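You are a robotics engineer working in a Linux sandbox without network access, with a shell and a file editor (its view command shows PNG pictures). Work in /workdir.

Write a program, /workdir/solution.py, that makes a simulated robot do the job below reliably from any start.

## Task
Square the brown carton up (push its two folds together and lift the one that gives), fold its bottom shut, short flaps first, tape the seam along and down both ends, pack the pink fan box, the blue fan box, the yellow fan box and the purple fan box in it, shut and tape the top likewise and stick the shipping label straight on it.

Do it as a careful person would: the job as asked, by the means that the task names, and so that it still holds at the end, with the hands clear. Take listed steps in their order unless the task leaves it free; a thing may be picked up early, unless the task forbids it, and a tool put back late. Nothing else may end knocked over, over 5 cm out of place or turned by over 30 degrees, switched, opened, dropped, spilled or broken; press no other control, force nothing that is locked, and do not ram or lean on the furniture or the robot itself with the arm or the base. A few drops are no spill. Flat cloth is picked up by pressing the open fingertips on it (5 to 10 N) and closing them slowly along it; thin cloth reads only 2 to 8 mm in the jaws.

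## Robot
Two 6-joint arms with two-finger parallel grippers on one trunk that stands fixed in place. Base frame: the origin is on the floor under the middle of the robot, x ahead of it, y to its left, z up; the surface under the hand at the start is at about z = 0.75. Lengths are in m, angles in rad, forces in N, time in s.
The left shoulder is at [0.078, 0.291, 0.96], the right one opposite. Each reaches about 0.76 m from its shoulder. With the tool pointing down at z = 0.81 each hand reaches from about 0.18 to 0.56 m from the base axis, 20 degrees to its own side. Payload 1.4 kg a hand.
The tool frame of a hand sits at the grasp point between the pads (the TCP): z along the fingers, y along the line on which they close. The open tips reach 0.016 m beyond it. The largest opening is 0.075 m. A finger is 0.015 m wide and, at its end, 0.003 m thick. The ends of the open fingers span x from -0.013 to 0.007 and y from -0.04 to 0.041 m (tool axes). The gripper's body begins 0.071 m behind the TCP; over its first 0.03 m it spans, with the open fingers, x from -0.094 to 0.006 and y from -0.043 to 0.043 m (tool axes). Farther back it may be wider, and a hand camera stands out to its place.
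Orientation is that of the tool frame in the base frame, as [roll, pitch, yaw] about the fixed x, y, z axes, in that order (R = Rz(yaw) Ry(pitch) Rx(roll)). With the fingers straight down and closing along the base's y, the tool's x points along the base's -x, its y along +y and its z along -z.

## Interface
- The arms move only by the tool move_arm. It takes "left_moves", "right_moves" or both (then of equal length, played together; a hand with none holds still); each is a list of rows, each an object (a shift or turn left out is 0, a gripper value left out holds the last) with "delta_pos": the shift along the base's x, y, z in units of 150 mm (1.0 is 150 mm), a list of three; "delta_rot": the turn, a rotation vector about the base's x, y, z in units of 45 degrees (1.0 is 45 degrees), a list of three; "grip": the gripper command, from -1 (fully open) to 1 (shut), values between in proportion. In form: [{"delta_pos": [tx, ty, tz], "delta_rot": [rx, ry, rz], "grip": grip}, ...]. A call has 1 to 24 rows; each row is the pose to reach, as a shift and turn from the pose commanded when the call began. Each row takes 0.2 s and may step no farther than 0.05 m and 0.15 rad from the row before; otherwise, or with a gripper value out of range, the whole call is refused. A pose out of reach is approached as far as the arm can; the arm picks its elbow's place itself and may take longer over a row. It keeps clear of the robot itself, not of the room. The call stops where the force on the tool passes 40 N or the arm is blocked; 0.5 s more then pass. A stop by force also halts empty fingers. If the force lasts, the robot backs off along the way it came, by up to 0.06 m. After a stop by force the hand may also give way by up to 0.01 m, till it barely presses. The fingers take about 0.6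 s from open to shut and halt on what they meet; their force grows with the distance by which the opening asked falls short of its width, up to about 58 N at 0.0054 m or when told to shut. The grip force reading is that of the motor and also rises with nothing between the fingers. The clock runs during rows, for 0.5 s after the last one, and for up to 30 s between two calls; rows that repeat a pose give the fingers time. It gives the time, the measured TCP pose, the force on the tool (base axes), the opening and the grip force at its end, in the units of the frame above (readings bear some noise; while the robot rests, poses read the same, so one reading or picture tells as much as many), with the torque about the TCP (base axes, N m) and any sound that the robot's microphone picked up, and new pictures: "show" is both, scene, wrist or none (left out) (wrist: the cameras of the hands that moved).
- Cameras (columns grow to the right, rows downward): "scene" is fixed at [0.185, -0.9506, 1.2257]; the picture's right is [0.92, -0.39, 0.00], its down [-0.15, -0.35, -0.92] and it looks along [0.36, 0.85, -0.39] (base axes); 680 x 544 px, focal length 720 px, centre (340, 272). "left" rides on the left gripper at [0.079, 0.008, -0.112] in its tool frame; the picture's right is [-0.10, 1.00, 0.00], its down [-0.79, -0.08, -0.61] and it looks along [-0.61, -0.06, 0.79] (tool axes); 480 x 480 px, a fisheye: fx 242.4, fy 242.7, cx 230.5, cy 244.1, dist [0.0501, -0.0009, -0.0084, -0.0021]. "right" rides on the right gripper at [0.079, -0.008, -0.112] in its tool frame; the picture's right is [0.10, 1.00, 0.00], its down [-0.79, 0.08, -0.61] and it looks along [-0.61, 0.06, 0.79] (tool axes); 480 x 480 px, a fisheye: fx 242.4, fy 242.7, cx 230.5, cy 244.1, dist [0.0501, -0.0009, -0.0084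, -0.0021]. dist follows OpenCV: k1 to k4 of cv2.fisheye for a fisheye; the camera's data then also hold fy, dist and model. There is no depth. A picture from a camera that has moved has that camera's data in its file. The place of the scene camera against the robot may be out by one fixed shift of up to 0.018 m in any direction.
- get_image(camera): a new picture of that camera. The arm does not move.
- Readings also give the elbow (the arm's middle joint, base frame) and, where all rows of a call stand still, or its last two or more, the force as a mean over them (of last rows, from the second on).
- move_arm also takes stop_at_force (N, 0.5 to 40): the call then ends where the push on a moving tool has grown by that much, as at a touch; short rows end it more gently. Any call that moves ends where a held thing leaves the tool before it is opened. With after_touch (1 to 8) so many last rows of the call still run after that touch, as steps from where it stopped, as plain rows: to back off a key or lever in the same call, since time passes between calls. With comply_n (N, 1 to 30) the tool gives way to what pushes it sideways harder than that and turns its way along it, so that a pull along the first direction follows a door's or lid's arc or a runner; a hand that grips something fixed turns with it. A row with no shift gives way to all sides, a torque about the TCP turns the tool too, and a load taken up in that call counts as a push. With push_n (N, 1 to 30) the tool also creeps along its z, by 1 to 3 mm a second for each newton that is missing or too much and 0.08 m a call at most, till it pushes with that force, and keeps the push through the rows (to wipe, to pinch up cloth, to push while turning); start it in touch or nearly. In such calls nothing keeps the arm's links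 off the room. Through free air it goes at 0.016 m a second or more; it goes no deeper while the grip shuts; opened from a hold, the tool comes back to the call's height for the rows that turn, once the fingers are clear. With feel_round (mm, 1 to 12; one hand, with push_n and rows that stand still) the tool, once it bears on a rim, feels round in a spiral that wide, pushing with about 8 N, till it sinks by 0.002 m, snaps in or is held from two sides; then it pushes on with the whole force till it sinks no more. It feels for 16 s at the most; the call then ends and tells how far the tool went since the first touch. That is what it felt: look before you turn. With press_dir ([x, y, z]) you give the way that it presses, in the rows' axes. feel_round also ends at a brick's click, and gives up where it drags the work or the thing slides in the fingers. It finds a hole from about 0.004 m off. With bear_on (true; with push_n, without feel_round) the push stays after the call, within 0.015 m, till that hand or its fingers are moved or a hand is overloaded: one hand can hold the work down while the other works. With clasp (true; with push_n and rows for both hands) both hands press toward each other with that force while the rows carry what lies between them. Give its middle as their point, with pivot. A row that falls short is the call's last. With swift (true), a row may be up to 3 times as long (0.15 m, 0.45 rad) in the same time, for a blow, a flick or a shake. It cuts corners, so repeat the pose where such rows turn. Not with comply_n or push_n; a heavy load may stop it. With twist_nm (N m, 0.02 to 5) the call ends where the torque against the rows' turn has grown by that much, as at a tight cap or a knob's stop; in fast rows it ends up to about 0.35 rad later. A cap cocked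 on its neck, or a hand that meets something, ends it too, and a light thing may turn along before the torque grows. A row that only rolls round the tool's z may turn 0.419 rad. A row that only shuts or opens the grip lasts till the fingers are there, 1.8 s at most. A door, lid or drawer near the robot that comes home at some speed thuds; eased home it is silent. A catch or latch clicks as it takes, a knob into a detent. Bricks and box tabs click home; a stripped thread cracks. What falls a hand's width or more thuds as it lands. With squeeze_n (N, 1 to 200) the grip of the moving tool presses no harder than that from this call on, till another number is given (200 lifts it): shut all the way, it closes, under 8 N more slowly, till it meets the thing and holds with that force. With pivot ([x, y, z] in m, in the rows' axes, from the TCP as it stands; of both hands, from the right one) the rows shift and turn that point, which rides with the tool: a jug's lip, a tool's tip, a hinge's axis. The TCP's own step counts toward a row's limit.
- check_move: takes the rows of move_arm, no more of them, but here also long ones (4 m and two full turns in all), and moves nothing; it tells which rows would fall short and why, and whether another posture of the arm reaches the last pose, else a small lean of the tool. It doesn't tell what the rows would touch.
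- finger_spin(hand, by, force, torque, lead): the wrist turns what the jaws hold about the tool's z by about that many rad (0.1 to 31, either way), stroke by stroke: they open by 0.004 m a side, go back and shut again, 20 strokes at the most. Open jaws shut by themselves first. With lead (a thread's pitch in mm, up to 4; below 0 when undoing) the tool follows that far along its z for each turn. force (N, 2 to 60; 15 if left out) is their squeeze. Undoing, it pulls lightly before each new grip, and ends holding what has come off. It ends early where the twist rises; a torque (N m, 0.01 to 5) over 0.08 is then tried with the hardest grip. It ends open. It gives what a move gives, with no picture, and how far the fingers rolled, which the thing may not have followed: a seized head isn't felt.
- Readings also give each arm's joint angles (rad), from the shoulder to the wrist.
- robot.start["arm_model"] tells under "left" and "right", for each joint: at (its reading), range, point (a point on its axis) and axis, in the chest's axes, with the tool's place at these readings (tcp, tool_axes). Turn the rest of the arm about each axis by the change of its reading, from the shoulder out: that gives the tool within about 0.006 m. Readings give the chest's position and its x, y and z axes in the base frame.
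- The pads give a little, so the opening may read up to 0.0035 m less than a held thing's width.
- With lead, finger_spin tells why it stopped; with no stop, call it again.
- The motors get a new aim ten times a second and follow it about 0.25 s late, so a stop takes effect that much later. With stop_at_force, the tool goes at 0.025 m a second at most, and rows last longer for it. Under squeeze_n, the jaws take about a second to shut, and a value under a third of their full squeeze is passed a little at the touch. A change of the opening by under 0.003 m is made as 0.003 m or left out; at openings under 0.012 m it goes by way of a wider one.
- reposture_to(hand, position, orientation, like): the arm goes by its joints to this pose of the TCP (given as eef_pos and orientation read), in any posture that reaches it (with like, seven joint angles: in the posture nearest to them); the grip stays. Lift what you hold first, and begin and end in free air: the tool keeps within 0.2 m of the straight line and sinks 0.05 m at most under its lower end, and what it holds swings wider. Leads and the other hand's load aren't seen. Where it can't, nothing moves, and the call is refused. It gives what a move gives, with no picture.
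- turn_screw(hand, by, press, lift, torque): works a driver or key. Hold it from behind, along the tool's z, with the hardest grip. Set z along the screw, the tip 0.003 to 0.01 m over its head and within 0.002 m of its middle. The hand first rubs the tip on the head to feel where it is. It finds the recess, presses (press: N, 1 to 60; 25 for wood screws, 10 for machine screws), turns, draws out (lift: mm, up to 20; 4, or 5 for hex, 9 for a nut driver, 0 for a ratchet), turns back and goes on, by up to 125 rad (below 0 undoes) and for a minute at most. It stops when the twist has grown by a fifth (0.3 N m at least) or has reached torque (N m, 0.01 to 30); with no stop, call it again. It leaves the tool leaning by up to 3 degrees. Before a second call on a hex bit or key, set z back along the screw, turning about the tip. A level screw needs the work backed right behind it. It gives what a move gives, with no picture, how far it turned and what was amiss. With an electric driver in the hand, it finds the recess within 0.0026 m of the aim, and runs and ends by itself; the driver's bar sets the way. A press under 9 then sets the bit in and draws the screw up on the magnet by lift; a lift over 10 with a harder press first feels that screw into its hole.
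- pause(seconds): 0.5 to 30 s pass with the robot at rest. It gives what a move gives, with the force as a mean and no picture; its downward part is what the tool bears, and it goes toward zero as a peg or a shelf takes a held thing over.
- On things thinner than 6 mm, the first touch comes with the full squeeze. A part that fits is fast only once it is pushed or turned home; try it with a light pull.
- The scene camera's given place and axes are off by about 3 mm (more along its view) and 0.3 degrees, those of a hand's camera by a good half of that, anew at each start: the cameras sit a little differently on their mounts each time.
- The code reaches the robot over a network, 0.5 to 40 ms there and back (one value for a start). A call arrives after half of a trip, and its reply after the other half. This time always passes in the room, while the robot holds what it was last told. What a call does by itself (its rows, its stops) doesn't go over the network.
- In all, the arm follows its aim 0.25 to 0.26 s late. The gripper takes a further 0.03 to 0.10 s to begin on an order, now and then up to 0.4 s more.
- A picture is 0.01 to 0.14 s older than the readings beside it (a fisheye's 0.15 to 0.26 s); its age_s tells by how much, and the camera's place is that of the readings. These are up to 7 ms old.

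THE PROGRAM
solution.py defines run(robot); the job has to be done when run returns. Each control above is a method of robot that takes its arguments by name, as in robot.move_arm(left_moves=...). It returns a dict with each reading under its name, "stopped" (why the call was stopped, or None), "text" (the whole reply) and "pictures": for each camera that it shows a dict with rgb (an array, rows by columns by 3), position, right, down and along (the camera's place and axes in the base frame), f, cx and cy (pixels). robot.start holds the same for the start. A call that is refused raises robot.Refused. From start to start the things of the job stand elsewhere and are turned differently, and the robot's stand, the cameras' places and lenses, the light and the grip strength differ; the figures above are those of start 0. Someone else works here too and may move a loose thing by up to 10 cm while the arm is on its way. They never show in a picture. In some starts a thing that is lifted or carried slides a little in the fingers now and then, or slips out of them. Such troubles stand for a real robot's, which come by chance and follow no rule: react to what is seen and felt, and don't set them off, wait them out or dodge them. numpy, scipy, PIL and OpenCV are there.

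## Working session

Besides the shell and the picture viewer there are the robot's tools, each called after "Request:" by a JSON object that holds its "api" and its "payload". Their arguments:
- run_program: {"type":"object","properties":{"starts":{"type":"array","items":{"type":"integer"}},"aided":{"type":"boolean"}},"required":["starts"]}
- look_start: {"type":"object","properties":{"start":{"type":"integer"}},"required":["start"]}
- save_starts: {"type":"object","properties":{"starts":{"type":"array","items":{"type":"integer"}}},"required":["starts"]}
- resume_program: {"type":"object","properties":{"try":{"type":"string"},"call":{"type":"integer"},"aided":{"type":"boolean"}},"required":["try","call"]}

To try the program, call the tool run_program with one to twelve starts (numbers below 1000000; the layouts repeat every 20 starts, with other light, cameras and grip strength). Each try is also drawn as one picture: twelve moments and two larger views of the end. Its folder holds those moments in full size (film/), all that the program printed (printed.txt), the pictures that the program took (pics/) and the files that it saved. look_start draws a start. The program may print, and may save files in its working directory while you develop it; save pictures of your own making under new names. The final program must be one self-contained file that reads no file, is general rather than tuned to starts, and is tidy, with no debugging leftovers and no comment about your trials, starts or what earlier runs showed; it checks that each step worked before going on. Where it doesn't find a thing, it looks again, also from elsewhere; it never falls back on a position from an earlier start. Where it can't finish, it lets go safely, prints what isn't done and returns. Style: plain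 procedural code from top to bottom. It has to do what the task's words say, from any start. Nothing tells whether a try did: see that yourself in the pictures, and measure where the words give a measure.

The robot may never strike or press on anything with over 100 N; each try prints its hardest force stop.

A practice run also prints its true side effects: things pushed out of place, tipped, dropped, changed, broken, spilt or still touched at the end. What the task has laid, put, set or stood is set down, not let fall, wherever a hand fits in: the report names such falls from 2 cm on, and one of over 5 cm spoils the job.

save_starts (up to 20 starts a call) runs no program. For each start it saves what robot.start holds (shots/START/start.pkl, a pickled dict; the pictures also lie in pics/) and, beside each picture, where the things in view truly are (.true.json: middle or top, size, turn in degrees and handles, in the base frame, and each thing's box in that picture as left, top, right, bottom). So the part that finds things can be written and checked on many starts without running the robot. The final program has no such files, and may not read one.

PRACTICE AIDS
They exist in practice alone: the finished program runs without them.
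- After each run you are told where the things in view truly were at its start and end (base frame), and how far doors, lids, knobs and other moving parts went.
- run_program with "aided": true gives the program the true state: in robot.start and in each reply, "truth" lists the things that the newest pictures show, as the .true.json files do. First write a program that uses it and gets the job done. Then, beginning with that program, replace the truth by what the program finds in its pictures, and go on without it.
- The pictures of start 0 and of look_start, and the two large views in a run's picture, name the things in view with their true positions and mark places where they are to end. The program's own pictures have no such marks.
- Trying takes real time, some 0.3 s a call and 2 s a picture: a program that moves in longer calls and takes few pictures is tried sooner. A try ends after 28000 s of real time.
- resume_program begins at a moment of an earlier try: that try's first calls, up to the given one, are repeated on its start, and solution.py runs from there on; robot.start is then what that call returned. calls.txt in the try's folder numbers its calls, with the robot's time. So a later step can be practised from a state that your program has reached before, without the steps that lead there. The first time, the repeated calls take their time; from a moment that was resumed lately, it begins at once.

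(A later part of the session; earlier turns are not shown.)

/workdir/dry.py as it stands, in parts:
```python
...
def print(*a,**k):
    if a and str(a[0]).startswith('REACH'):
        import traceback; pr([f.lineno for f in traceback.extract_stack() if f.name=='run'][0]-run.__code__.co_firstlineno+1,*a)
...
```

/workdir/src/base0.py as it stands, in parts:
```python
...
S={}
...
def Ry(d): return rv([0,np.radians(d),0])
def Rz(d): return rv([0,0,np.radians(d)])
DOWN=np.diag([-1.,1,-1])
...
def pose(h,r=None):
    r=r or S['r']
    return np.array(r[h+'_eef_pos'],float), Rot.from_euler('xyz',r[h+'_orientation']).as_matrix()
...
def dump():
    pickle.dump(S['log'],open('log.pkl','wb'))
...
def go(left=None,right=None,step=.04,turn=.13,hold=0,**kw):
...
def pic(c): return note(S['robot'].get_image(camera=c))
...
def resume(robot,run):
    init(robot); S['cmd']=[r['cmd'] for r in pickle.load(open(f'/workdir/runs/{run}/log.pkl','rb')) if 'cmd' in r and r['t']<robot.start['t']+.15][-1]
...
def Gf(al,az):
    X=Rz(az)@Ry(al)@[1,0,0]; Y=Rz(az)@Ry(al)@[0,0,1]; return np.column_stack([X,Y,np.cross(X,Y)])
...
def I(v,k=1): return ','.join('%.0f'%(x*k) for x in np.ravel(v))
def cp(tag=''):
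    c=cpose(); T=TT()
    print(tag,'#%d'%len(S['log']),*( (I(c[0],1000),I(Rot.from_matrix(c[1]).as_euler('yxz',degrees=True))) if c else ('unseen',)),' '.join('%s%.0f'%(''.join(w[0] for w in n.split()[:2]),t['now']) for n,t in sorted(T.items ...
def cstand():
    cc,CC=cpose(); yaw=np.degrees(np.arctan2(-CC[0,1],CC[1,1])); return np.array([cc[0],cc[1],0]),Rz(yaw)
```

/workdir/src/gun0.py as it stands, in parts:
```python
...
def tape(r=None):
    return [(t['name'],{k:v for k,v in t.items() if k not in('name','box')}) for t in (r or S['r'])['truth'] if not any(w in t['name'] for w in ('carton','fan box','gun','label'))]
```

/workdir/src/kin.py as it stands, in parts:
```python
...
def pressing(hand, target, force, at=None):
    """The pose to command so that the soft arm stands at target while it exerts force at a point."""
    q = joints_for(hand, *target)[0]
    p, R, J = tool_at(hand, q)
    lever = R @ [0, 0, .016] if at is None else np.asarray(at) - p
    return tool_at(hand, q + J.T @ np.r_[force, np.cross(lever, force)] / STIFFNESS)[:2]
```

```bash
cd /workdir && cat src/base0.py && cat src/kin.py && cat src/cam0.py
```

```text
import numpy as np, cv2, pickle, os, time
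from scipy.spatial.transform import Rotation as Rot
np.set_printoptions(precision=4, suppress=True, linewidth=200)
HANDS=('left','right')
S={}
def rv(v): return Rot.from_rotvec(np.asarray(v,float)).as_matrix()
def vr(R): return Rot.from_matrix(R).as_rotvec()
def unit(v):
    v=np.asarray(v,float); return v/np.linalg.norm(v)
def Rx(d): return rv([np.radians(d),0,0])
def Ry(d): return rv([0,np.radians(d),0])
def Rz(d): return rv([0,0,np.radians(d)])
DOWN=np.diag([-1.,1,-1])
def frame(z,y):
    z=unit(z); y=np.asarray(y,float); y=unit(y-z*(y@z)); return np.column_stack([np.cross(y,z),y,z])
def pose(h,r=None):
    r=r or S['r']
    return np.array(r[h+'_eef_pos'],float), Rot.from_euler('xyz',r[h+'_orientation']).as_matrix()
def init(robot):
    S['robot']=robot; S['r']=robot.start; S['cmd']={h:pose(h) for h in HANDS}; S['log']=[]; S['load']={h:None for h in HANDS}
def note(r):
    if 'left_eef_pos' in r: S['r']=r
    S['log'].append(r); return r
def dump():
    pickle.dump(S['log'],open('log.pkl','wb'))
def interp(a,b,s):
    return a[0]+(b[0]-a[0])*s, rv(vr(b[1]@a[1].T)*s)@a[1]
def play(paths,grip=None,show=None,**kw):
    grip=grip or {}
    n=len(next(iter(paths.values())))
    for h,P in paths.items():
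        m=[margin(h,*x) for x in P]
        if min(m)<0.01: print('REACH',h,int(np.argmin(m)),len(m),joints_for(h,*P[int(np.argmin(m))]))
    for i in range(0,n,24):
        a={}
        for h,P in paths.items():
            p0,R0=S['cmd'][h]; rows=[]
            for p,R in P[i:i+24]:
                row={'delta_pos':((p-p0)/.15).tolist(),'delta_rot':(vr(R@R0.T)/(np.pi/4)).tolist()}
                if h in grip: row['grip']=float(grip[h])
                rows.append(row)
            a[h+'_moves']=rows
        if show and i+24>=n: a['show']=show
        r=note(S['robot'].move_arm(**a,**kw))
        for h,P in paths.items():
            S['cmd'][h]=pose(h) if r['stopped'] else P[i:i+24][-1]
        if r['stopped']: S['cmd']={h:pose(h) for h in HANDS}
        r['cmd']=dict(S['cmd'])
        if r['stopped']:
            print('STOP',r['stopped']); break
    return r
def go(left=None,right=None,step=.04,turn=.13,hold=0,**kw):
    T={h:t for h,t in (('left',left),('right',right)) if t is not None}
    T={h:(t if isinstance(t,list) else [t]) for h,t in T.items()}
    cur={h:S['cmd'][h] for h in T}; paths={h:[] for h in T}
    for k in range(len(next(iter(T.values())))):
        nx={h:(cur[h][0] if T[h][k][0] is None else np.array(T[h][k][0],float),cur[h][1] if T[h][k][1] is None else T[h][k][1]) for h in T}
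        n=max(1,int(np.ceil(max(max(np.linalg.norm(nx[h][0]-cur[h][0])/step,np.linalg.norm(vr(nx[h][1]@cur[h][1].T))/turn) for h in T))))
        for h in T: paths[h]+=[interp(cur[h],nx[h],(i+1)/n) for i in range(n)]
        cur=nx
    for h in T: paths[h]+=[cur[h]]*hold
    return play(paths,**kw)
def st(tag='',hs=HANDS):
    r=S['r']
    for h in hs:
        p,R=pose(h); c=S['cmd'][h]
        print(tag,'t=%.1f'%r['t'],h[0],'p',p,'err',((p-c[0])*1000).round(1),np.degrees(vr(R@c[1].T)).round(1),'F',r[h+'_force'],'w',r[h+'_gripper_width'],r[h+'_gripper_force'])
def pic(c): return note(S['robot'].get_image(camera=c))
def tr(r=None,tag=''):
    r=r or pic('scene')
    T={t['name']:t for t in r.get('truth',[])}
    c=T.get('brown carton',{})
    print(tag,'C',c.get('centre'),c.get('yaw'),c.get('tilt'),' '.join('%s=%s'%(''.join(w[:2] for w in n.split()[2:]),t['now']) for n,t in sorted(T.items()) if 'now' in t))
    return T

def tip(p,R): return (np.asarray(p,float)-R@[-.001,0,.016],R)
def tips(): return np.array([ (pose(h)[0]+pose(h)[1]@[0,0,.016]) for h in HANDS]).ravel()
def variant(): return int(os.getcwd().split('start')[-1].split('_')[0])//20
def tt(tag=''): return tr(S['r'],tag)
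def cframe(c,yaw):
    R=Rz(yaw+90); o=np.array([c[0],c[1],.75])
    return (lambda *p: o+R@np.array(p,float)), R
def ang(n,r=None):
    for t in (r or S['r'])['truth']:
        if t['name']=='brown carton '+n: return t['now']
def resume(robot,run):
    init(robot); S['cmd']=[r['cmd'] for r in pickle.load(open(f'/workdir/runs/{run}/log.pkl','rb')) if 'cmd' in r and r['t']<robot.start['t']+.15][-1]
def resume_old(robot,run):
    init(robot)
    for r in pickle.load(open(f'/workdir/runs/{run}/log.pkl','rb')):
        if 'cmd' in r and abs(r['t']-robot.start['t'])<.15: S['cmd']=r['cmd']; return
    print('NO CMD')
def cnow(r=None):
    c=[t for t in (r or S['r'])['truth'] if t['name']=='brown carton'][0]
    return cframe(c['centre'],c['yaw'])
def gunT(r=None):
    for t in (r or S['r'])['truth']:
        if t['name']=='red tape gun': return {k:t[k] for k in ('centre','yaw','tilt','handles','foot_top_z')}
def others(r=None):
    return [t for t in (r or S['r'])['truth'] if 'tape' in t['name'] and 'gun' not in t['name']]
def Gf(al,az):
    X=Rz(az)@Ry(al)@[1,0,0]; Y=Rz(az)@Ry(al)@[0,0,1]; return np.column_stack([X,Y,np.cross(X,Y)])
def gin(tag=''):
    g=gunT(); p,R=pose('right')
    if not g: print(tag,'gun unseen'); return
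    d=R.T@(np.array(g['centre'])-g['handles'][0]); print(tag,'beta %.0f'%np.degrees(np.arctan2(-d[0],d[2])),'h',R.T@(g['handles'][0]-p),g['foot_top_z'],g['tilt'],'F',S['r']['right_force'],S['r']['right_moment'],S['r']['right_gripper_width'],S['r'].get('sound',''))
def TT(r=None): return {t['name'].replace('brown carton ',''):t for t in (r or S['r']).get('truth',[])}
def cpose(r=None):
    """carton centre and axes (x toward top flaps, y left, z toward back wall) from truth"""
    T=TT(r); ax=None
    for n in ('left wall','right wall','back wall'):
        if n in T: ax=-np.array(T[n]['axis'])
    if ax is None or 'left wall' not in T or 'right wall' not in T: return None
    l,rr=np.array(T['left wall']['centre']),np.array(T['right wall']['centre']); y=unit(l-rr); x=unit(ax-y*(ax@y))
    return (l+rr)/2,np.column_stack([x,y,np.cross(x,y)])
def I(v,k=1): return ','.join('%.0f'%(x*k) for x in np.ravel(v))
def cp(tag=''):
    c=cpose(); T=TT()
    print(tag,'#%d'%len(S['log']),*( (I(c[0],1000),I(Rot.from_matrix(c[1]).as_euler('yxz',degrees=True))) if c else ('unseen',)),' '.join('%s%.0f'%(''.join(w[0] for w in n.split()[:2]),t['now']) for n,t in sorted(T.items()) if 'now' in t and abs(t['now'])>3.5 and n not in ('back wall','right wall')),'F',I(S['r']['left_force']),I(S['r']['right_force']),S['r'].get('sound',''))
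def cstand():
    cc,CC=cpose(); yaw=np.degrees(np.arctan2(-CC[0,1],CC[1,1])); return np.array([cc[0],cc[1],0]),Rz(yaw)
# ---- arm kinematics: yaw, three parallel pitch joints, wrist swing, roll ----
SHOULDER = {'left': np.array([0.06, 0.3, 0.96]), 'right': np.array([0.06, -0.3, 0.96])}
UPPER, FORE, WRIST, HAND = 0.264, 0.2523, 0.0739, np.array([0.0442, 0.0, 0.1665])
FORE_BEND = 0.2402
LOW = np.array([-2.5, -1.53589, 0.03491, -1.53589, -1.53589, -2.05949])
HIGH = np.array([2.5, 2.05949, 3.05433, 1.53589, 1.53589, 2.05949])


def joints_for(hand, p, R):
    """Joint angles for a tool pose, and how far (m) the wrist lies beyond the stretched arm."""
    w = np.asarray(p) - R @ HAND - SHOULDER[hand]
    yaw = np.arctan2(w[1], w[0])
    c, s = np.cos(yaw), np.sin(yaw)
    L = np.array([[c, s, 0], [-s, c, 0], [0, 0, 1]]) @ R
    swing = np.arcsin(np.clip(L[1, 2], -1, 1))
    dip = np.arctan2(-L[2, 2], L[0, 2])
    roll = np.arctan2(L[1, 0], L[1, 1])
    r = np.hypot(w[0], w[1]) - 0.02 - WRIST * np.cos(dip)
    z = w[2] + WRIST * np.sin(dip)
    d = np.hypot(r, z)
    a = np.arccos(np.clip((UPPER ** 2 + d * d - FORE ** 2) / (2 * UPPER * d), -1, 1))
    b = np.arccos(np.clip((UPPER ** 2 + FORE ** 2 - d * d) / (2 * UPPER * FORE), -1, 1))
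    lift = np.pi / 2 - np.arctan2(z, r) - a
    elbow = np.pi - b + FORE_BEND
    return np.array([yaw, lift, elbow, dip + np.pi / 2 - lift - elbow, swing, roll]), d - UPPER - FORE


def margin(hand, p, R):
    """Room (rad) left to the nearest joint limit; below zero the pose is out of reach."""
    q, over = joints_for(hand, p, R)
    return min((q - LOW).min(), (HIGH - q).min(), -over * 10)


def tool_at(hand, q):
    """Tool pose for joint angles, and the Jacobian (rows: shift, turn)."""
    yaw, lift, elbow, pitch, swing, roll = q
    out, side, up = np.array([np.cos(yaw), np.sin(yaw), 0]), np.array([-np.sin(yaw), np.cos(yaw), 0]), np.array([0, 0, 1.])
    a2, a3 = lift + elbow - FORE_BEND, lift + elbow + pitch
    p1 = SHOULDER[hand] + 0.02 * out
    p2 = p1 + UPPER * (np.sin(lift) * out + np.cos(lift) * up)
    p3 = p2 + FORE * (np.sin(a2) * out + np.cos(a2) * up)
    ahead = np.sin(a3) * out + np.cos(a3) * up
    w = p3 + WRIST * ahead
    x0 = np.cross(side, ahead)
    z = np.cos(swing) * ahead + np.sin(swing) * side
    y0 = np.cross(z, x0)
    R = np.column_stack([np.cos(roll) * x0 + np.sin(roll) * y0, np.cos(roll) * y0 - np.sin(roll) * x0, z])
    p = w + R @ HAND
    axes = [(up, SHOULDER[hand]), (side, p1), (side, p2), (side, p3), (-x0, w), (z, w)]
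    return p, R, np.array([np.r_[np.cross(a, p - o), a] for a, o in axes]).T


STIFFNESS = np.array([80., 80, 80, 10, 10, 10])


def pressing(hand, target, force, at=None):
    """The pose to command so that the soft arm stands at target while it exerts force at a point."""
    q = joints_for(hand, *target)[0]
    p, R, J = tool_at(hand, q)
    lever = R @ [0, 0, .016] if at is None else np.asarray(at) - p
    return tool_at(hand, q + J.T @ np.r_[force, np.cross(lever, force)] / STIFFNESS)[:2]
def cam_axes(c): return np.column_stack([c['right'],c['down'],c['along']])
def proj(c,P):
    Q=(np.asarray(P,float)-c['position'])@cam_axes(c)
    if c.get('model')=='fisheye':
        r=np.hypot(Q[...,0],Q[...,1])+1e-12; t=np.arctan2(r,Q[...,2]); k=c['dist']; t2=t*t
        s=t*(1+t2*(k[0]+t2*(k[1]+t2*(k[2]+t2*k[3]))))/r
    else: s=1/np.maximum(Q[...,2],1e-6)
    return np.stack([c['cx']+c['f']*s*Q[...,0],c['cy']+c.get('fy',c['f'])*s*Q[...,1]],-1)
def ray(c,uv):
    uv=np.asarray(uv,float); x=(uv[...,0]-c['cx'])/c['f']; y=(uv[...,1]-c['cy'])/c.get('fy',c['f'])
    if c.get('model')=='fisheye':
        d=np.hypot(x,y)+1e-12; t=d.copy(); k=c['dist']
        for _ in range(8): t2=t*t; t=d/(1+t2*(k[0]+t2*(k[1]+t2*(k[2]+t2*k[3]))))
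        Q=np.stack([np.sin(t)*x/d,np.sin(t)*y/d,np.cos(t)],-1)
    else:
        Q=np.stack([x,y,np.ones_like(x)],-1); Q/=np.linalg.norm(Q,axis=-1,keepdims=True)
    return Q@cam_axes(c).T
def onz(c,uv,z):
    d=ray(c,uv); return c['position']+d*((z-c['position'][2])/d[...,2])[...,None]
def rect(c,o,ex,ey,w,h,res):
    u,v=np.meshgrid(np.arange(w),np.arange(h)); P=np.asarray(o)+u[...,None]*res*np.asarray(ex)+v[...,None]*res*np.asarray(ey)
    m=proj(c,P).astype(np.float32); return cv2.remap(c['rgb'],m[...,0],m[...,1],cv2.INTER_CUBIC)
def save(n,im): cv2.imwrite('/workdir/pics/'+n+'.png',im[...,::-1])
```

```bash
cd /workdir && cat src/plan.py && cat src/gun0.py && cat exp/e14.py && cat mk.sh dry.py lg.py mont.py
```

```text
# ---- clearance: the arms are sets of balls, everything else is a set of blocks ----
FINGER = np.array([(x, t / 2, z, t / 2 + .001)
                   for z, x0, t in ((.013, -.01, .004), (0, -.01, .008), (-.015, -.014, .011),
                                    (-.03, -.022, .015), (-.045, -.04, .019), (-.062, -.083, .022))
                   for x in np.linspace(x0, .007 - t / 2, 2 + int(-x0 / .025))])
BODY = np.array([(x, y, -.082, .012) for x in (-.07, -.044, -.018) for y in (-.032, .032)]
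                + [(-.044, 0, z, .031) for z in (-.105, -.135, -.1665)]
                + [(x, 0, -.118, .01) for x in (0, .025, .05)] + [(.088, 0, -.122, .022)])
UP = np.array([0, 0, 1.])


def arm_shape(hand, q, opening, load=None):
    """Balls (x, y, z, radius) of the load, fingers, hand, forearm and upper arm for each row of joint angles."""
    yaw, lift, elbow, pitch, swing, roll = np.atleast_2d(q).T[:, :, None]
    out = np.cos(yaw) * [1, 0, 0] + np.sin(yaw) * [0, 1, 0]
    side = np.cross(UP, out)

    def way(a):
        return np.sin(a) * out + np.cos(a) * UP
    p1 = SHOULDER[hand] + .02 * out
    p3 = p1 + UPPER * way(lift) + FORE * way(lift + elbow - FORE_BEND)
    ahead = way(lift + elbow + pitch)
    x0 = np.cross(side, ahead)
    z = np.cos(swing) * ahead + np.sin(swing) * side
    x = np.cos(roll) * x0 + np.sin(roll) * np.cross(z, x0)
    own = np.vstack([np.zeros((0, 4)) if load is None else load]
                    + [(FINGER + [0, opening / 2, 0, 0]) * [1, s, 1, 1] for s in (-1, 1)] + [BODY])
    wrist = p3 + WRIST * ahead
    links = [wrist - .05 * x0, wrist - .04 * ahead - .02 * x0, p3]
    links += [p3 - s * way(lift + elbow) for s in np.linspace(.045, .245, 6)]
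    links += [p1 + s * way(lift) for s in np.linspace(UPPER, 0, 7)] + [p1 - .02 * out - .05 * UP]
    at = np.concatenate([wrist[:, None] + (own[:, :3] + HAND) @ np.stack([x, np.cross(z, x), z], 1), np.stack(links, 1)], 1)
    radius = np.r_[own[:, 3], .033, .03, .037, [.033] * 6, [.038] * 7, .045]
    return np.concatenate([at, np.broadcast_to(radius[:, None], at.shape[:2] + (1,))], 2)


def block(centre, R, size):
    return np.asarray(centre, float), R, np.asarray(size) / 2


FIXED = [block([0, 0, .835], np.eye(3), [.33, .86, .07]), block([-.04, 0, 1.2], np.eye(3), [.08, .08, .8]),
         block([.6, 0, .7], np.eye(3), [1, 3, .1])]


def gap_to_blocks(balls, blocks):
    gap = np.full(balls.shape[:-2], 1.)
    for centre, R, half in blocks:
        d = np.abs((balls[..., :3] - centre) @ R) - half
        gap = np.minimum(gap, (np.linalg.norm(np.maximum(d, 0), axis=-1) + np.minimum(d.max(-1), 0) - balls[..., 3]).min(-1))
    return gap


def gap_between(a, b):
    d = (a[..., :3] ** 2).sum(-1)[..., :, None] + (b[..., :3] ** 2).sum(-1)[..., None, :] - 2 * a[..., :3] @ np.swapaxes(b[..., :3], -1, -2)
    return (np.sqrt(np.maximum(d, 0)) - a[..., :, None, 3] - b[..., None, :, 3]).min((-1, -2))


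def other(hand):
    return 'left' if hand == 'right' else 'right'


def shape_now(hand):
    return arm_shape(hand, joints_for(hand, *pose(hand))[0], S['r'][hand + '_gripper_width'], S['load'][hand])


def clearance(hand, q, blocks, opening=None, neighbour=None):
    """Smallest gap between the arm and the blocks, the robot's own parts and the other arm."""
    balls = arm_shape(hand, q, S['r'][hand + '_gripper_width'] if opening is None else opening, S['load'][hand])
    neighbour = shape_now(other(hand)) if neighbour is None else neighbour
    return np.min([gap_to_blocks(balls[:, :-2], FIXED + blocks), gap_between(balls, neighbour),
                   gap_between(balls[:, :-17], balls[:, -8:]), gap_between(balls[:, :-24], balls[:, -14:-8]) + .01,
                   gap_between(balls[:, -18:-17], balls[:, -14:-8]) + .015], axis=0)


SWEEP = np.array([.4, .4, .35, .25, .2, .12])


def route(hand, goal, blocks, opening=None, room=.02):
    """A clear way from the commanded pose to goal, as rows of joint angles; None if there is none."""
    ends = np.array([joints_for(hand, *S['cmd'][hand])[0], joints_for(hand, *goal)[0]])
    neighbour = shape_now(other(hand))
    at_ends = clearance(hand, ends, blocks, opening, neighbour)

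    def line(a, b):
        return np.linspace(a, b, int(np.linalg.norm((b - a) * SWEEP) / .015) + 2)

    def clear(a, b):
        q = line(a, b)
        away = np.linalg.norm((q[:, None] - ends) * SWEEP, axis=2)
        need = np.minimum(room, (at_ends + .15 * away).min(1) - .004)
        return (clearance(hand, q, blocks, opening, neighbour) > need).all()
    if clear(*ends):
        return line(*ends)
    chance = np.random.default_rng(0)
    trees, found = [[[ends[0]]], [[ends[1]]]], []
    for n in range(1500):
        mine, theirs = trees[n % 2], trees[1 - n % 2]
        way = mine[int(len(mine) * chance.random() ** 2)]
        q = way[-1] + (ends[1 - n % 2] - way[-1]) * chance.random() * .5 + chance.normal(0, chance.choice([.02, .05, .09]), 6) / SWEEP
        q = np.clip(q, LOW + [0, 0, .5, .05, .15, .05], HIGH - [0, 0, .1, .05, .15, .05])
        if clear(way[-1], q):
            mine.append(way + [q])
            for rest in sorted(theirs, key=lambda w: np.linalg.norm((w[-1] - q) * SWEEP))[:3]:
                if clear(q, rest[-1]):
                    found.append((mine[-1] + rest[::-1])[::1 - 2 * (n % 2)])
        if len(found) > 12:
            break
    if not found:
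        return None
    best = min(found, key=lambda w: np.linalg.norm(np.diff(w, axis=0) * SWEEP, axis=1).sum())
    return np.vstack([line(a, b)[1:] for a, b in zip(best, best[1:])])


def travel(hand, goal, blocks, step=.04, **options):
    """Moves a hand through free air to goal."""
    grip = options.get('grip', {}).get(hand)
    opening = max(S['r'][hand + '_gripper_width'], 0 if grip is None else (1 - grip) * .0375)
    q = route(hand, goal, blocks, opening)
    if q is None or margin(hand, *goal) < 0:
        raise RuntimeError('no way for the %s hand %s %s' % (hand, joints_for(hand, *goal), clearance(hand, joints_for(hand, *goal)[0], blocks)))
    fine = [tool_at(hand, a + (b - a) * s)[:2] for a, b in zip(q, q[1:]) for s in (0, .33, .67)] + [goal]
    rows, last = [], S['cmd'][hand]
    for now, then in zip(fine, fine[1:]):
        if np.linalg.norm(then[0] - last[0]) > step or np.linalg.norm(vr(then[1] @ last[1].T)) > step * 3.5:
            rows.append(now)
            last = now
    return play({hand: rows + [goal]}, **options)


def standing_blocks(c, C, hinge, near=0, far=0, short=0):
    """The standing carton with its upper flaps folded in by these angles."""
    c = np.array([c[0], c[1], 0])
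    blocks = [block(c + [0, 0, (hinge + .75) / 2], C, [.177, .247, hinge - .75])]
    for turn, half, width, angle in ((180, .087, .244, near), (0, .087, .244, far), (90, .122, .165, short), (-90, .122, .165, short)):
        Q = C @ Rz(turn)
        blocks.append(block(c + Q @ ([half, 0, hinge] + Ry(-angle) @ [0, 0, .043]), Q @ Ry(-angle), [.004, width, .086]))
    return blocks
GUN=np.array([(0,0,z,.0125) for z in (-.017,0,.017)]+[(-.105+.026*np.cos(a),.059+.026*np.sin(a),0,.031) for a in np.arange(6)*1.047]+[(x,.034,0,.018) for x in np.linspace(-.285,-.18,5)]+[(-.035,.01,0,.028)])
def gun_load(pg,Rg): return np.c_[(GUN[:,:3]-pg)@Rg,GUN[:,3]]
def gun_blocks(o,G): return [block(o+G@[-.105,.059,0],G,[.1,.1,.058]),block(o+G@[-.03,.01,0],G,[.085,.045,.058]),block(o+G@[-.235,.034,0],G,[.13,.022,.034])]
def tape(r=None):
    return [(t['name'],{k:v for k,v in t.items() if k not in('name','box')}) for t in (r or S['r'])['truth'] if not any(w in t['name'] for w in ('carton','fan box','gun','label'))]
def run(robot):
    resume(robot,'024_start7')
    pic('scene'); pic('left'); pic('right')
    c,C=cstand(); B=standing_blocks(c,C,.937,90,90,90)+[block([.72,-.3,.79],np.eye(3),[.16,.13,.08])]
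    p,R=pose('left'); go(left=pressing('left',(p,C@Ry(-6)@C.T@R),[0,0,-12])); cp()
    G=Rz(-12); o=np.array([.463,-.478,.779])-G@[-.235,.034,0]
    pg=np.array([-.19,.034,-.003]); Rg=Ry(-15)@DOWN
    go(right=[(o+G@pg+[0,0,.05],G@Rg),(o+G@pg,G@Rg)],step=.02); go(right=(None,None),grip={'right':1})
    G=Rz(55); o=np.array([.42,-.50,.779])-G@[-.19,.034,0]
    def carry(o,G,f=[0,0,0]): return pressing('right',pressing('right',(o+G@pg,G@Rg),[0,0,4.3],o+G@[-.12,.05,0]),f,o)
    go(right=[(S['cmd']['right'][0]+[0,0,.03],None),carry(o+[0,0,.015],G),(o+G@pg,G@Rg)],step=.02)
    go(right=(None,None),grip={'right':-1}); go(right=(o+G@pg+[0,0,.1],None),show='wrist'); g=gunT(); print(g)
    G=Rz(g['yaw']); o=np.array(g['handles'][0])-G@[-.235,.034,0]
    pg=np.array([-.185,.034,-.005]); Rg=Ry(-20)@Rz(180)@DOWN
    travel('right',(o+G@pg+[0,0,.06],G@Rg),B+gun_blocks(o,G),show='wrist')
    go(right=(o+G@pg,G@Rg),step=.015); go(right=(None,None),grip={'right':1},show='both'); st('',['right'])
    S['load']['right']=gun_load(pg,Rg)
    go(right=carry(o+[0,0,.05],G),step=.015,show='wrist')
    yaw=np.degrees(np.arctan2(C[1,0],C[0,0]))
    travel('right',carry(c+C@[0,-.16,.89],Gf(85,yaw-90)),B,step=.025,show='both'); st('',['right']); print(gunT()); pic('left')
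    p,R=pose('right'); print(C.T@(p-R@Rg.T@pg-c))
    dump()
#!/bin/bash
cd /workdir; cat src/base0.py src/kin.py src/cam0.py src/plan.py "$@" > solution.py
"""dry.py run call : run solution.py on a mock robot from that logged moment"""
import sys,pickle,os
os.makedirs('/tmp/dry_start0',exist_ok=True); os.chdir('/tmp/dry_start0')
exec(open('/workdir/solution.py').read())
run_,call=sys.argv[1],int(sys.argv[2])
t=[float(l.split()[1]) for l in open(f'/workdir/runs/{run_}/calls.txt') if l.split()[0]==str(call)][0]
log=pickle.load(open(f'/workdir/runs/{run_}/log.pkl','rb'))
r0=[r for r in log if 'cmd' in r and abs(r['t']-t)<.15][0]
class M:
    start=r0
    def move_arm(s,**a):
        r=dict(S['r']); r['stopped']=None
        for h in HANDS:
            if h+'_moves' in a:
                row=a[h+'_moves'][-1]; p,R=S['cmd'][h]
                r[h+'_eef_pos']=list(p+np.array(row['delta_pos'])*.15); r[h+'_orientation']=list(Rot.from_matrix(rv(np.array(row['delta_rot'])*np.pi/4)@R).as_euler('xyz'))
        return r
    def get_image(s,**a): return S['r']
    def pause(s,**a): return S['r']
import builtins
pr=builtins.print
def print(*a,**k):
    if a and str(a[0]).startswith('REACH'):
        import traceback; pr([f.lineno for f in traceback.extract_stack() if f.name=='run'][0]-run.__code__.co_firstlineno+1,*a)
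if len(sys.argv)>3: exec(sys.argv[3])
run(M()); pr('dry ok')
import sys
for f in ('base0','kin','cam0'): exec(open(f'/workdir/src/{f}.py').read())
import glob
run=glob.glob(f'/workdir/runs/{sys.argv[1]}*')[0]
log=pickle.load(open(run+'/log.pkl','rb'))
for i in range(int(sys.argv[2]),min(len(log),int(sys.argv[3]))+1):
    r=log[i-1]
    if 'cmd' not in r: continue
    S['r']=r; c,C=cstand(); o=[]
    for h in HANDS:
        p,R=pose(h); pc,Rc=r['cmd'][h]
        o+=[h[0],'tip',I(C.T@(p+R@[0,0,.016]-c),1000),'cmd-',I(C.T@(pc-p),1000),'rot',I(C.T@vr(Rc@R.T),57.3),'F',I(C.T@r[h+'_force']),'w',I(r[h+'_gripper_width'],1000),' ']
    print(i,*o)
#!/usr/bin/env python3
"""mont.py out cols scale files..."""
import sys
from PIL import Image, ImageDraw
out,cols,sc=sys.argv[1],int(sys.argv[2]),float(sys.argv[3])
ims=[]
for f in sys.argv[4:]:
    crop=None
    if '@' in f: f,c=f.split('@'); crop=tuple(map(int,c.split(',')))
    i=Image.open(f).convert('RGB')
    if crop: i=i.crop(crop)
    i=i.resize((int(i.width*sc),int(i.height*sc)),Image.LANCZOS)
    ImageDraw.Draw(i).text((2,2),f.split('/')[-1],fill=(255,255,0)); ims.append(i)
w=max(i.width for i in ims);h=max(i.height for i in ims)
W=Image.new('RGB',(w*cols,h*((len(ims)+cols-1)//cols)))
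for k,i in enumerate(ims): W.paste(i,(w*(k%cols),h*(k//cols)))
W.save('/workdir/pics/'+out+'.png')
```

Request:
{"api": "resume_program", "payload": {"try": "024_start7", "call": 145, "aided": true}}

```text
start 7: the program ran to its end; ended at 330 s after 17 calls; force stops 0; side effects: ec carton back bottom is still touched; ec carton front bottom is still touched; ec gun is still touched; picture: runs/025_start7/film.png
truly, at the start (base frame, m): brown carton middle [0.376, -0.057, 0.752], turned -81.0 degrees; pink fan box middle [0.393, 0.149, 0.77], turned 171.0 degrees; brown carton inside top [0.332, -0.064, 0.838], turned -81.0 degrees; blue fan box middle [0.352, 0.269, 0.77], turned 172.0 degrees; yellow fan box middle [0.578, 0.168, 0.77], turned -1.0 degrees; purple fan box middle [0.614, -0.007, 0.77], turned -91.0 degrees; shipping label middle [0.702, -0.299, 0.825], turned -86.0 degrees; brown carton front bottom flap middle [0.283, -0.071, 0.752], turned to 0.0 degrees (shut 90.0, open 0.0); brown carton left bottom flap middle [0.281, -0.036, 0.759], turned to 0.0 degrees (shut 90.0, open 0.0); brown carton left wall middle [0.37, -0.022, 0.759], turned to 2.0 degrees (shut 90.0, open 0.0); brown carton back bottom flap middle [0.309, -0.239, 0.762], turned to 0.0 degrees (shut 90.0, open 0.0); brown carton back wall middle [0.402, -0.225, 0.762], turned to 178.0 degrees (shut 90.0, open 0.0); brown carton left top flap middle [0.459, -0.009, 0.759], turned to 0.0 degrees (shut 90.0, open 0.0); brown carton front top flap middle [0.468, -0.043, 0.752], turned to 0.0 degrees (shut 90.0, open 0.0); brown carton right bottom flap middle [0.318, -0.273, 0.755], turned to -0.0 degrees (shut 90.0, open 0.0); brown carton right wall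 middle [0.407, -0.26, 0.755], turned to 2.0 degrees (shut 90.0, open 0.0)
truly, at the end (base frame, m): brown carton middle [0.325, -0.152, 0.886], turned -64.0 degrees; brown carton inside top [0.403, -0.114, 0.931], turned -64.0 degrees; blue fan box middle [0.352, 0.269, 0.77], turned 172.0 degrees; yellow fan box middle [0.578, 0.168, 0.77], turned -1.0 degrees; purple fan box middle [0.614, -0.007, 0.77], turned -91.0 degrees; shipping label middle [0.702, -0.299, 0.825], turned -86.0 degrees; brown carton left bottom flap middle [0.368, -0.046, 0.933], turned to 90.0 degrees (shut 90.0, open 0.0); red tape gun middle [0.491, -0.295, 1.036], turned -56.0 degrees; brown carton left wall middle [0.35, -0.007, 0.886], turned to 88.3 degrees (shut 90.0, open 0.0); brown carton front bottom flap middle [0.363, -0.133, 0.937], turned to 90.3 degrees (shut 90.0, open 0.0); brown carton back bottom flap middle [0.445, -0.099, 0.947], turned to 77.3 degrees (shut 90.0, open 0.0); brown carton back wall middle [0.483, -0.08, 0.886], turned to 91.7 degrees (shut 90.0, open 0.0); brown carton right bottom flap middle [0.439, -0.187, 0.933], turned to 90.0 degrees (shut 90.0, open 0.0); brown carton left top flap middle [0.35, -0.007, 0.796], turned to 0.2 degrees (shut 90.0, open 0.0); brown carton right wall middle [0.457, -0.226, 0.886], turned to 88.3 degrees (shut 90.0, open 0.0); brown carton front top flap middle [0.328, -0.151, 0.793], turned to 4.9 degrees (shut 90.0, open 0.0)
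truly, parts that move: brown carton front bottom flap turns from 90 (shut) to 0 (open) degrees: 0 at the start, 0 to 90.3 on the way, 90.3 at the end; brown carton left bottom flap turns from 90 (shut) to 0 (open) degrees: 0 at the start, 0 to 90 on the way, 90 at the end; brown carton left wall turns from 90 (shut) to 0 (open) degrees: 2 at the start, 2 to 88.3 on the way, 88.3 at the end; brown carton back bottom flap turns from 90 (shut) to 0 (open) degrees: 0 at the start, -1.4 to 84.7 on the way, 77.3 at the end; brown carton back wall turns from 90 (shut) to 0 (open) degrees: 178 at the start, 91.7 to 178 on the way, 91.7 at the end; brown carton left top flap turns from 90 (shut) to 0 (open) degrees: 0 at the start, 0 to 0.2 on the way, 0.2 at the end; brown carton front top flap turns from 90 (shut) to 0 (open) degrees: 0 at the start, 0 to 5.1 on the way, 4.9 at the end; brown carton right bottom flap turns from 90 (shut) to 0 (open) degrees: -0 at the start, -0 to 90 on the way, 90 at the end
 #4 403,-116,886 90,0,26 bb77 fb90 ft5 lb90 lw88 rb90 F 1,2,15 -1,0,-1 
{'centre': [0.435, -0.449, 0.779], 'yaw': 54.0, 'tilt': 0, 'handles': [[0.395, -0.536, 0.779]], 'foot_top_z': [0.75, 0.808]}
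 t=319.4 r p [ 0.424  -0.4957  0.7769] err [-0.4 -0.2  2.9] [-0.  -0.2  0.1] F [-0.4, 0.2, 2.1] w 0.0219 52.0
 t=330.2 r p [ 0.4873 -0.2742  1.0796] err [ -8.3  -0.  -35.1] [ 1.3  7.6 -0.6] F [1.1, -0.1, -1.7] w 0.0218 51.8
{'centre': [0.491, -0.295, 1.036], 'yaw': -56.0, 'tilt': 91, 'handles': [[0.48, -0.273, 1.128]], 'foot_top_z': [0.878, 1.194]}
[ 0.0017 -0.1605  0.8923]
```

View /workdir/start0/pics/000_scene.png

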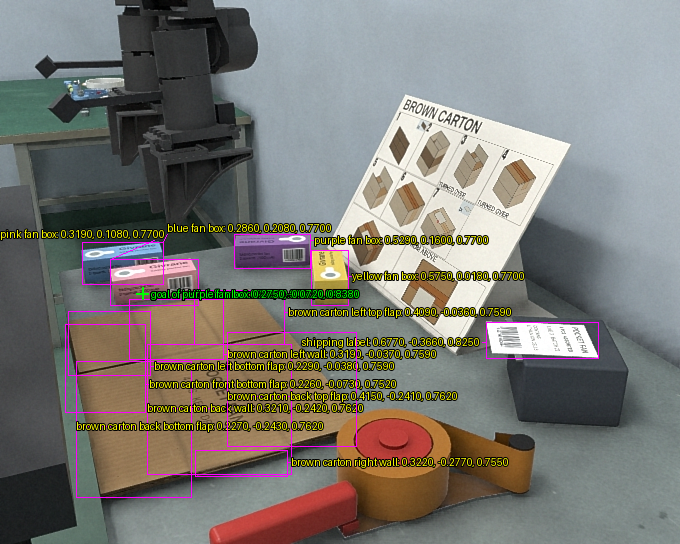

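```bash
cd /workdir && ls runs/025_start7 runs/025_start7/pics runs/025_start7/film && tail -20 runs/025_start7/calls.txt
```

```text
runs/025_start7:
calls.txt
film
film.png
log.pkl
pics
printed.txt
solution.py

runs/025_start7/film:
00_268s.png
01_285s.png
02_285s.png
03_300s.png
04_300s.png
05_300s.png
06_317s.png
07_317s.png
08_319s.png
09_330s.png
10_330s.png
11_330s.png

runs/025_start7/pics:
182_right.json
182_right.png
184_scene.json
184_scene.png
185_left.json
185_left.png
186_right.json
186_right.png
192_right.json
192_right.png
194_right.json
194_right.png
197_right.json
197_right.png
197_scene.json
197_scene.png
198_right.json
198_right.png
200_right.json
200_right.png
200_scene.json
200_scene.png
201_left.json
201_left.png
143 298.0 s move_arm
144 298.1 s get_image
145 300.2 s move_arm
146 300.2 s get_image
147 300.3 s get_image
148 300.3 s get_image
149 301.2 s move_arm
150 303.3 s move_arm
151 304.5 s move_arm
152 307.6 s move_arm
153 309.5 s move_arm
154 310.7 s move_arm
155 316.1 s move_arm
156 316.8 s move_arm
157 318.3 s move_arm
158 319.4 s move_arm
159 321.0 s move_arm
160 326.5 s move_arm
161 330.2 s move_arm
162 330.2 s get_image
```

View /workdir/runs/025_start7/film.png

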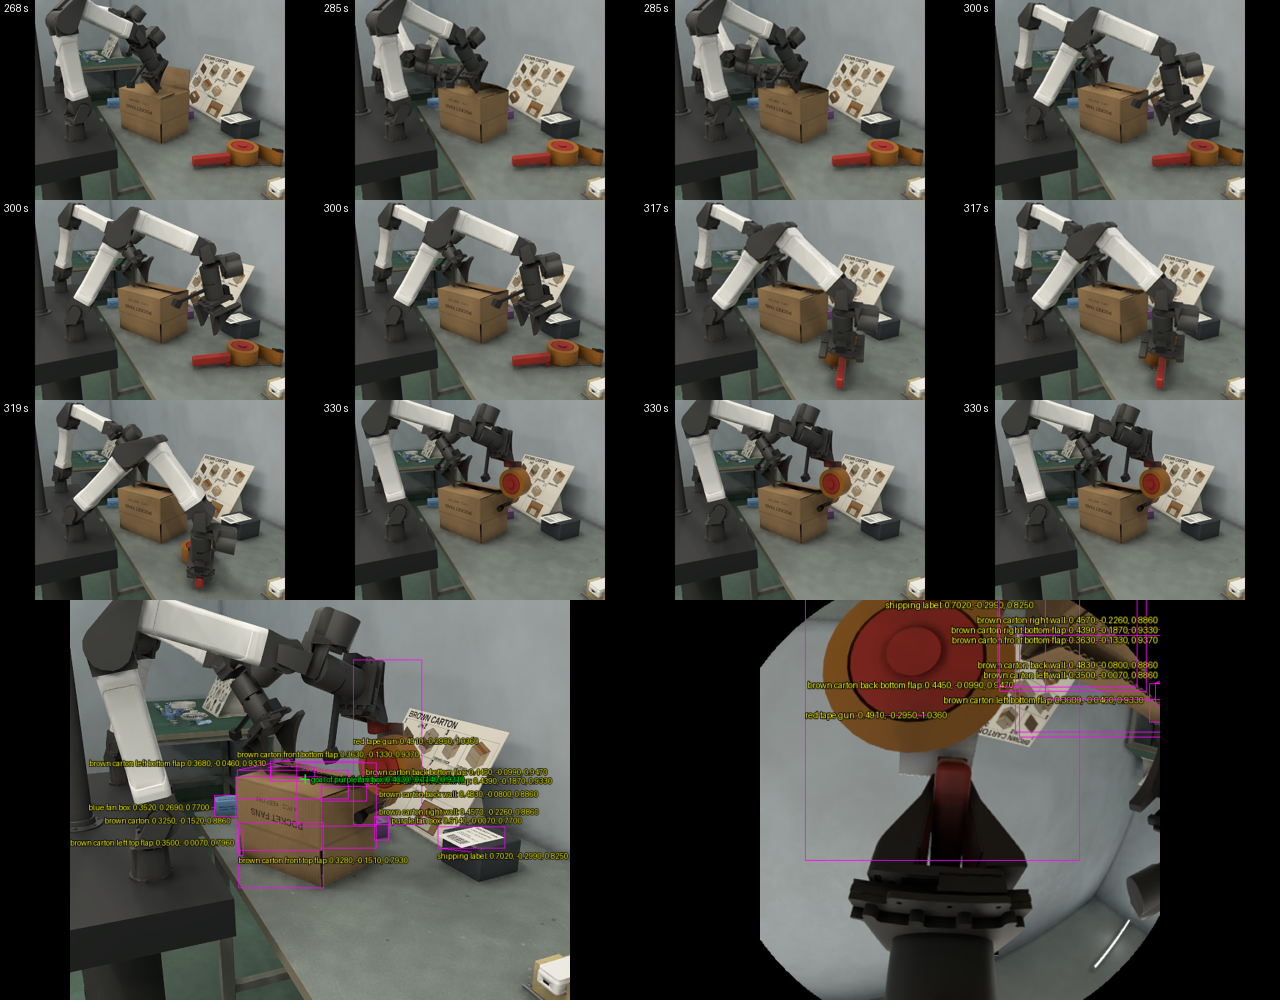

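```bash
cd /workdir && cat > exp/e15.py <<'EOF'
def run(robot):
    resume(robot,'025_start7')
    pic('scene'); pic('left'); pic('right')
    c,C=cstand()
    pg=np.array([-.185,.034,-.005]); Rg=Ry(-20)@Rz(180)@DOWN
    yaw=np.degrees(np.arctan2(C[1,0],C[0,0]))
    def carry(y,z,al,f=[0,0,0]):
        o=c+C@[0,y,z]; G=Gf(al,yaw-90)
        return pressing('right',pressing('right',(o+G@pg,G@Rg),[0,0,4.3],o+G@[-.12,.05,0]),C@np.array(f,float),o)
    def rep(tag):
        p,R=pose('right'); G=R@Rg.T; X=C.T@G[:,0]
        cp(tag); print('   roller',I(C.T@(p-G@pg-c),1000),'al %.0f'%np.degrees(np.arctan2(-X[2],-X[1])),tape(), S['r']['text'][-0:0])
    go(right=carry(-.137,.885,85),step=.01,show='both'); rep('at')
    go(right=carry(-.137,.885,85,[0,4,0]),step=.01,show='both'); rep('4N')
    go(right=carry(-.137,.885,85,[0,7,0]),step=.01,show='both'); rep('7N')
    go(right=carry(-.137,.91,85,[0,6,0]),step=.005,show='both'); rep('up')
    go(right=carry(-.137,.935,80,[0,6,0]),step=.005,show='both'); rep('up')
    go(right=[carry(-.133,.946,75,[0,5,-3]),carry(-.124,.951,70,[0,3,-6])],step=.005,show='both'); rep('corner')
    go(right=carry(-.09,.951,65,[0,3,-8]),step=.005,show='both'); rep('top')
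    go(right=carry(-.05,.951,65,[0,3,-8]),step=.005,show='both'); rep('top')
    pic('left')
    print(S['r']['text'])
    dump()
EOF
./mk.sh src/gun0.py exp/e15.py; python3 dry.py 025_start7 161
```

```text
dry ok
```

Request:
{"api": "resume_program", "payload": {"try": "025_start7", "call": 161, "aided": true}}

```text
start 7: the program ran to its end; ended at 345 s after 12 calls; force stops 0; side effects: ec carton back bottom is still touched; ec carton front bottom is still touched; ec gun is still touched; picture: runs/026_start7/film.png
truly, at the start (base frame, m): brown carton middle [0.376, -0.057, 0.752], turned -81.0 degrees; pink fan box middle [0.393, 0.149, 0.77], turned 171.0 degrees; brown carton inside top [0.332, -0.064, 0.838], turned -81.0 degrees; blue fan box middle [0.352, 0.269, 0.77], turned 172.0 degrees; yellow fan box middle [0.578, 0.168, 0.77], turned -1.0 degrees; purple fan box middle [0.614, -0.007, 0.77], turned -91.0 degrees; shipping label middle [0.702, -0.299, 0.825], turned -86.0 degrees; brown carton front bottom flap middle [0.283, -0.071, 0.752], turned to 0.0 degrees (shut 90.0, open 0.0); brown carton left bottom flap middle [0.281, -0.036, 0.759], turned to 0.0 degrees (shut 90.0, open 0.0); brown carton left wall middle [0.37, -0.022, 0.759], turned to 2.0 degrees (shut 90.0, open 0.0); brown carton back bottom flap middle [0.309, -0.239, 0.762], turned to 0.0 degrees (shut 90.0, open 0.0); brown carton back wall middle [0.402, -0.225, 0.762], turned to 178.0 degrees (shut 90.0, open 0.0); brown carton left top flap middle [0.459, -0.009, 0.759], turned to 0.0 degrees (shut 90.0, open 0.0); brown carton front top flap middle [0.468, -0.043, 0.752], turned to 0.0 degrees (shut 90.0, open 0.0); brown carton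 right bottom flap middle [0.318, -0.273, 0.755], turned to -0.0 degrees (shut 90.0, open 0.0); brown carton right wall middle [0.407, -0.26, 0.755], turned to 2.0 degrees (shut 90.0, open 0.0)
truly, at the end (base frame, m): brown carton middle [0.315, -0.148, 0.888], turned -67.0 degrees; brown carton inside top [0.395, -0.114, 0.933], turned -67.0 degrees; blue fan box middle [0.352, 0.269, 0.77], turned 172.0 degrees; yellow fan box middle [0.578, 0.168, 0.77], turned -1.0 degrees; purple fan box middle [0.614, -0.007, 0.77], turned -91.0 degrees; shipping label middle [0.702, -0.299, 0.825], turned -86.0 degrees; brown carton left bottom flap middle [0.365, -0.041, 0.934], turned to 90.0 degrees (shut 90.0, open 0.0); red tape gun middle [0.409, -0.21, 1.065], turned -86.0 degrees; brown carton left wall middle [0.349, -0.002, 0.886], turned to 89.7 degrees (shut 90.0, open 0.0); brown carton back bottom flap middle [0.436, -0.097, 0.948], turned to 77.5 degrees (shut 90.0, open 0.0); brown carton front bottom flap middle [0.355, -0.13, 0.938], turned to 90.3 degrees (shut 90.0, open 0.0); brown carton back wall middle [0.476, -0.081, 0.888], turned to 90.3 degrees (shut 90.0, open 0.0); brown carton right bottom flap middle [0.425, -0.186, 0.936], turned to 90.0 degrees (shut 90.0, open 0.0); brown carton left top flap middle [0.349, -0.003, 0.796], turned to 0.2 degrees (shut 90.0, open 0.0); brown carton back top flap middle [0.477, -0.082, 0.794], turned to -0.9 degrees (shut 90.0, open 0.0); brown carton front top flap middle [0.319, -0.148, 0.794], turned to 4.0 degrees (shut 90.0, open 0.0)
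truly, parts that move: brown carton front bottom flap turns from 90 (shut) to 0 (open) degrees: 0 at the start, 0 to 90.3 on the way, 90.3 at the end; brown carton left bottom flap turns from 90 (shut) to 0 (open) degrees: 0 at the start, 0 to 90 on the way, 90 at the end; brown carton left wall turns from 90 (shut) to 0 (open) degrees: 2 at the start, 2 to 89.7 on the way, 89.7 at the end; brown carton back bottom flap turns from 90 (shut) to 0 (open) degrees: 0 at the start, 0 to 84.7 on the way, 77.5 at the end; brown carton back wall turns from 90 (shut) to 0 (open) degrees: 178 at the start, 90.3 to 178 on the way, 90.3 at the end; brown carton left top flap turns from 90 (shut) to 0 (open) degrees: 0 at the start, 0 to 0.2 on the way, 0.2 at the end; brown carton front top flap turns from 90 (shut) to 0 (open) degrees: 0 at the start, 0 to 5.1 on the way, 4 at the end; brown carton right bottom flap turns from 90 (shut) to 0 (open) degrees: -0 at the start, -0 to 90 on the way, 90 at the end
at #4 403,-116,886 90,0,26 bb77 fb90 ft5 lb90 lw88 rb90 F 1,1,15 1,-1,-4 
   roller 1,-138,885 al 85 [] 
4N #5 403,-116,886 90,0,26 bb77 fb90 ft5 lb90 lw88 rb90 F -1,2,16 4,-5,-4 
   roller -0,-133,885 al 86 [] 
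7N #6 403,-116,886 90,0,26 bb77 fb90 ft5 lb90 lw88 rb90 F -1,2,15 1,-5,-6 
   roller -1,-130,885 al 87 [] 
up #7 unseen bb77 fb90 ft5 lb90 lw88 rb90 F -0,2,15 2,-4,-6 
   roller -4,-131,905 al 87 [] 
up #8 unseen bb77 fb90 ft5 lb90 lw88 rb90 F -1,2,15 3,-7,-4 
   roller -4,-131,928 al 82 [] 
corner #9 unseen bb77 fb90 ft5 lb90 lw88 rb90 F -1,2,16 4,-4,-2 
   roller -40,-130,912 al 71 [] 
top #10 unseen bb77 fb90 ft4 lb90 lw89 rb90 F 0,1,14 3,-7,-2 
   roller -55,-127,915 al 61 [] 
top #11 unseen bb78 fb90 ft4 lb90 lw90 rb90 F -2,4,17 5,-10,-2 
   roller -67,-116,922 al 56 [] 
t: 345.2
left_eef_pos: [0.367, -0.0306, 0.9559]
left_orientation: [3.016, 0.613, 1.955]
left_force: [-2.1, 3.8, 17.0]
left_moment: [-0.13, 0.33, -0.17]
left_gripper_width: 0.0747
left_gripper_force: 0.8
left_joint angles: [0.819, 0.293, 0.0, 1.663, 0.567, 1.482, -0.3]
left_elbow: [0.1261, 0.2299, 1.2131]
right_eef_pos: [0.4061, -0.1645, 1.0889]
right_orientation: [-2.243, 0.765, -1.993]
right_force: [5.0, -10.0, -2.1]
right_moment: [-1.38, -0.78, 0.31]
right_gripper_width: 0.0222
right_gripper_force: 52.1
right_joint angles: [0.627, -0.288, 0.0, 2.025, 0.365, 2.054, -0.417]
right_elbow: [0.015, -0.3319, 1.2131]
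right joints allow a turn about the tool's z of: [2.269, -1.745]
chest position: [0.0001, -0.0, 0.96]
chest axes: [[1.0, 0.0, 0.0001], [0.0, 1.0, 0.0002], [-0.0001, -0.0002, 1.0]]
```

```bash
cd /workdir && ls runs/026_start7/pics | grep png | tr '\n' ' ' && python3 - <<'EOF'
import glob,subprocess
f=sorted(glob.glob('runs/026_start7/pics/*scene.png'))[-8:]
subprocess.run(['./mont.py','a','4','1.2']+[x+'@250,130,530,400' for x in f])
EOF
```

```text
201_right.png 201_scene.png 202_scene.png 203_left.png 204_right.png 205_right.png 205_scene.png 206_right.png 206_scene.png 207_right.png 207_scene.png 208_right.png 208_scene.png 209_right.png 209_scene.png 210_right.png 210_scene.png 211_right.png 211_scene.png 212_right.png 212_scene.png 213_left.png 
```

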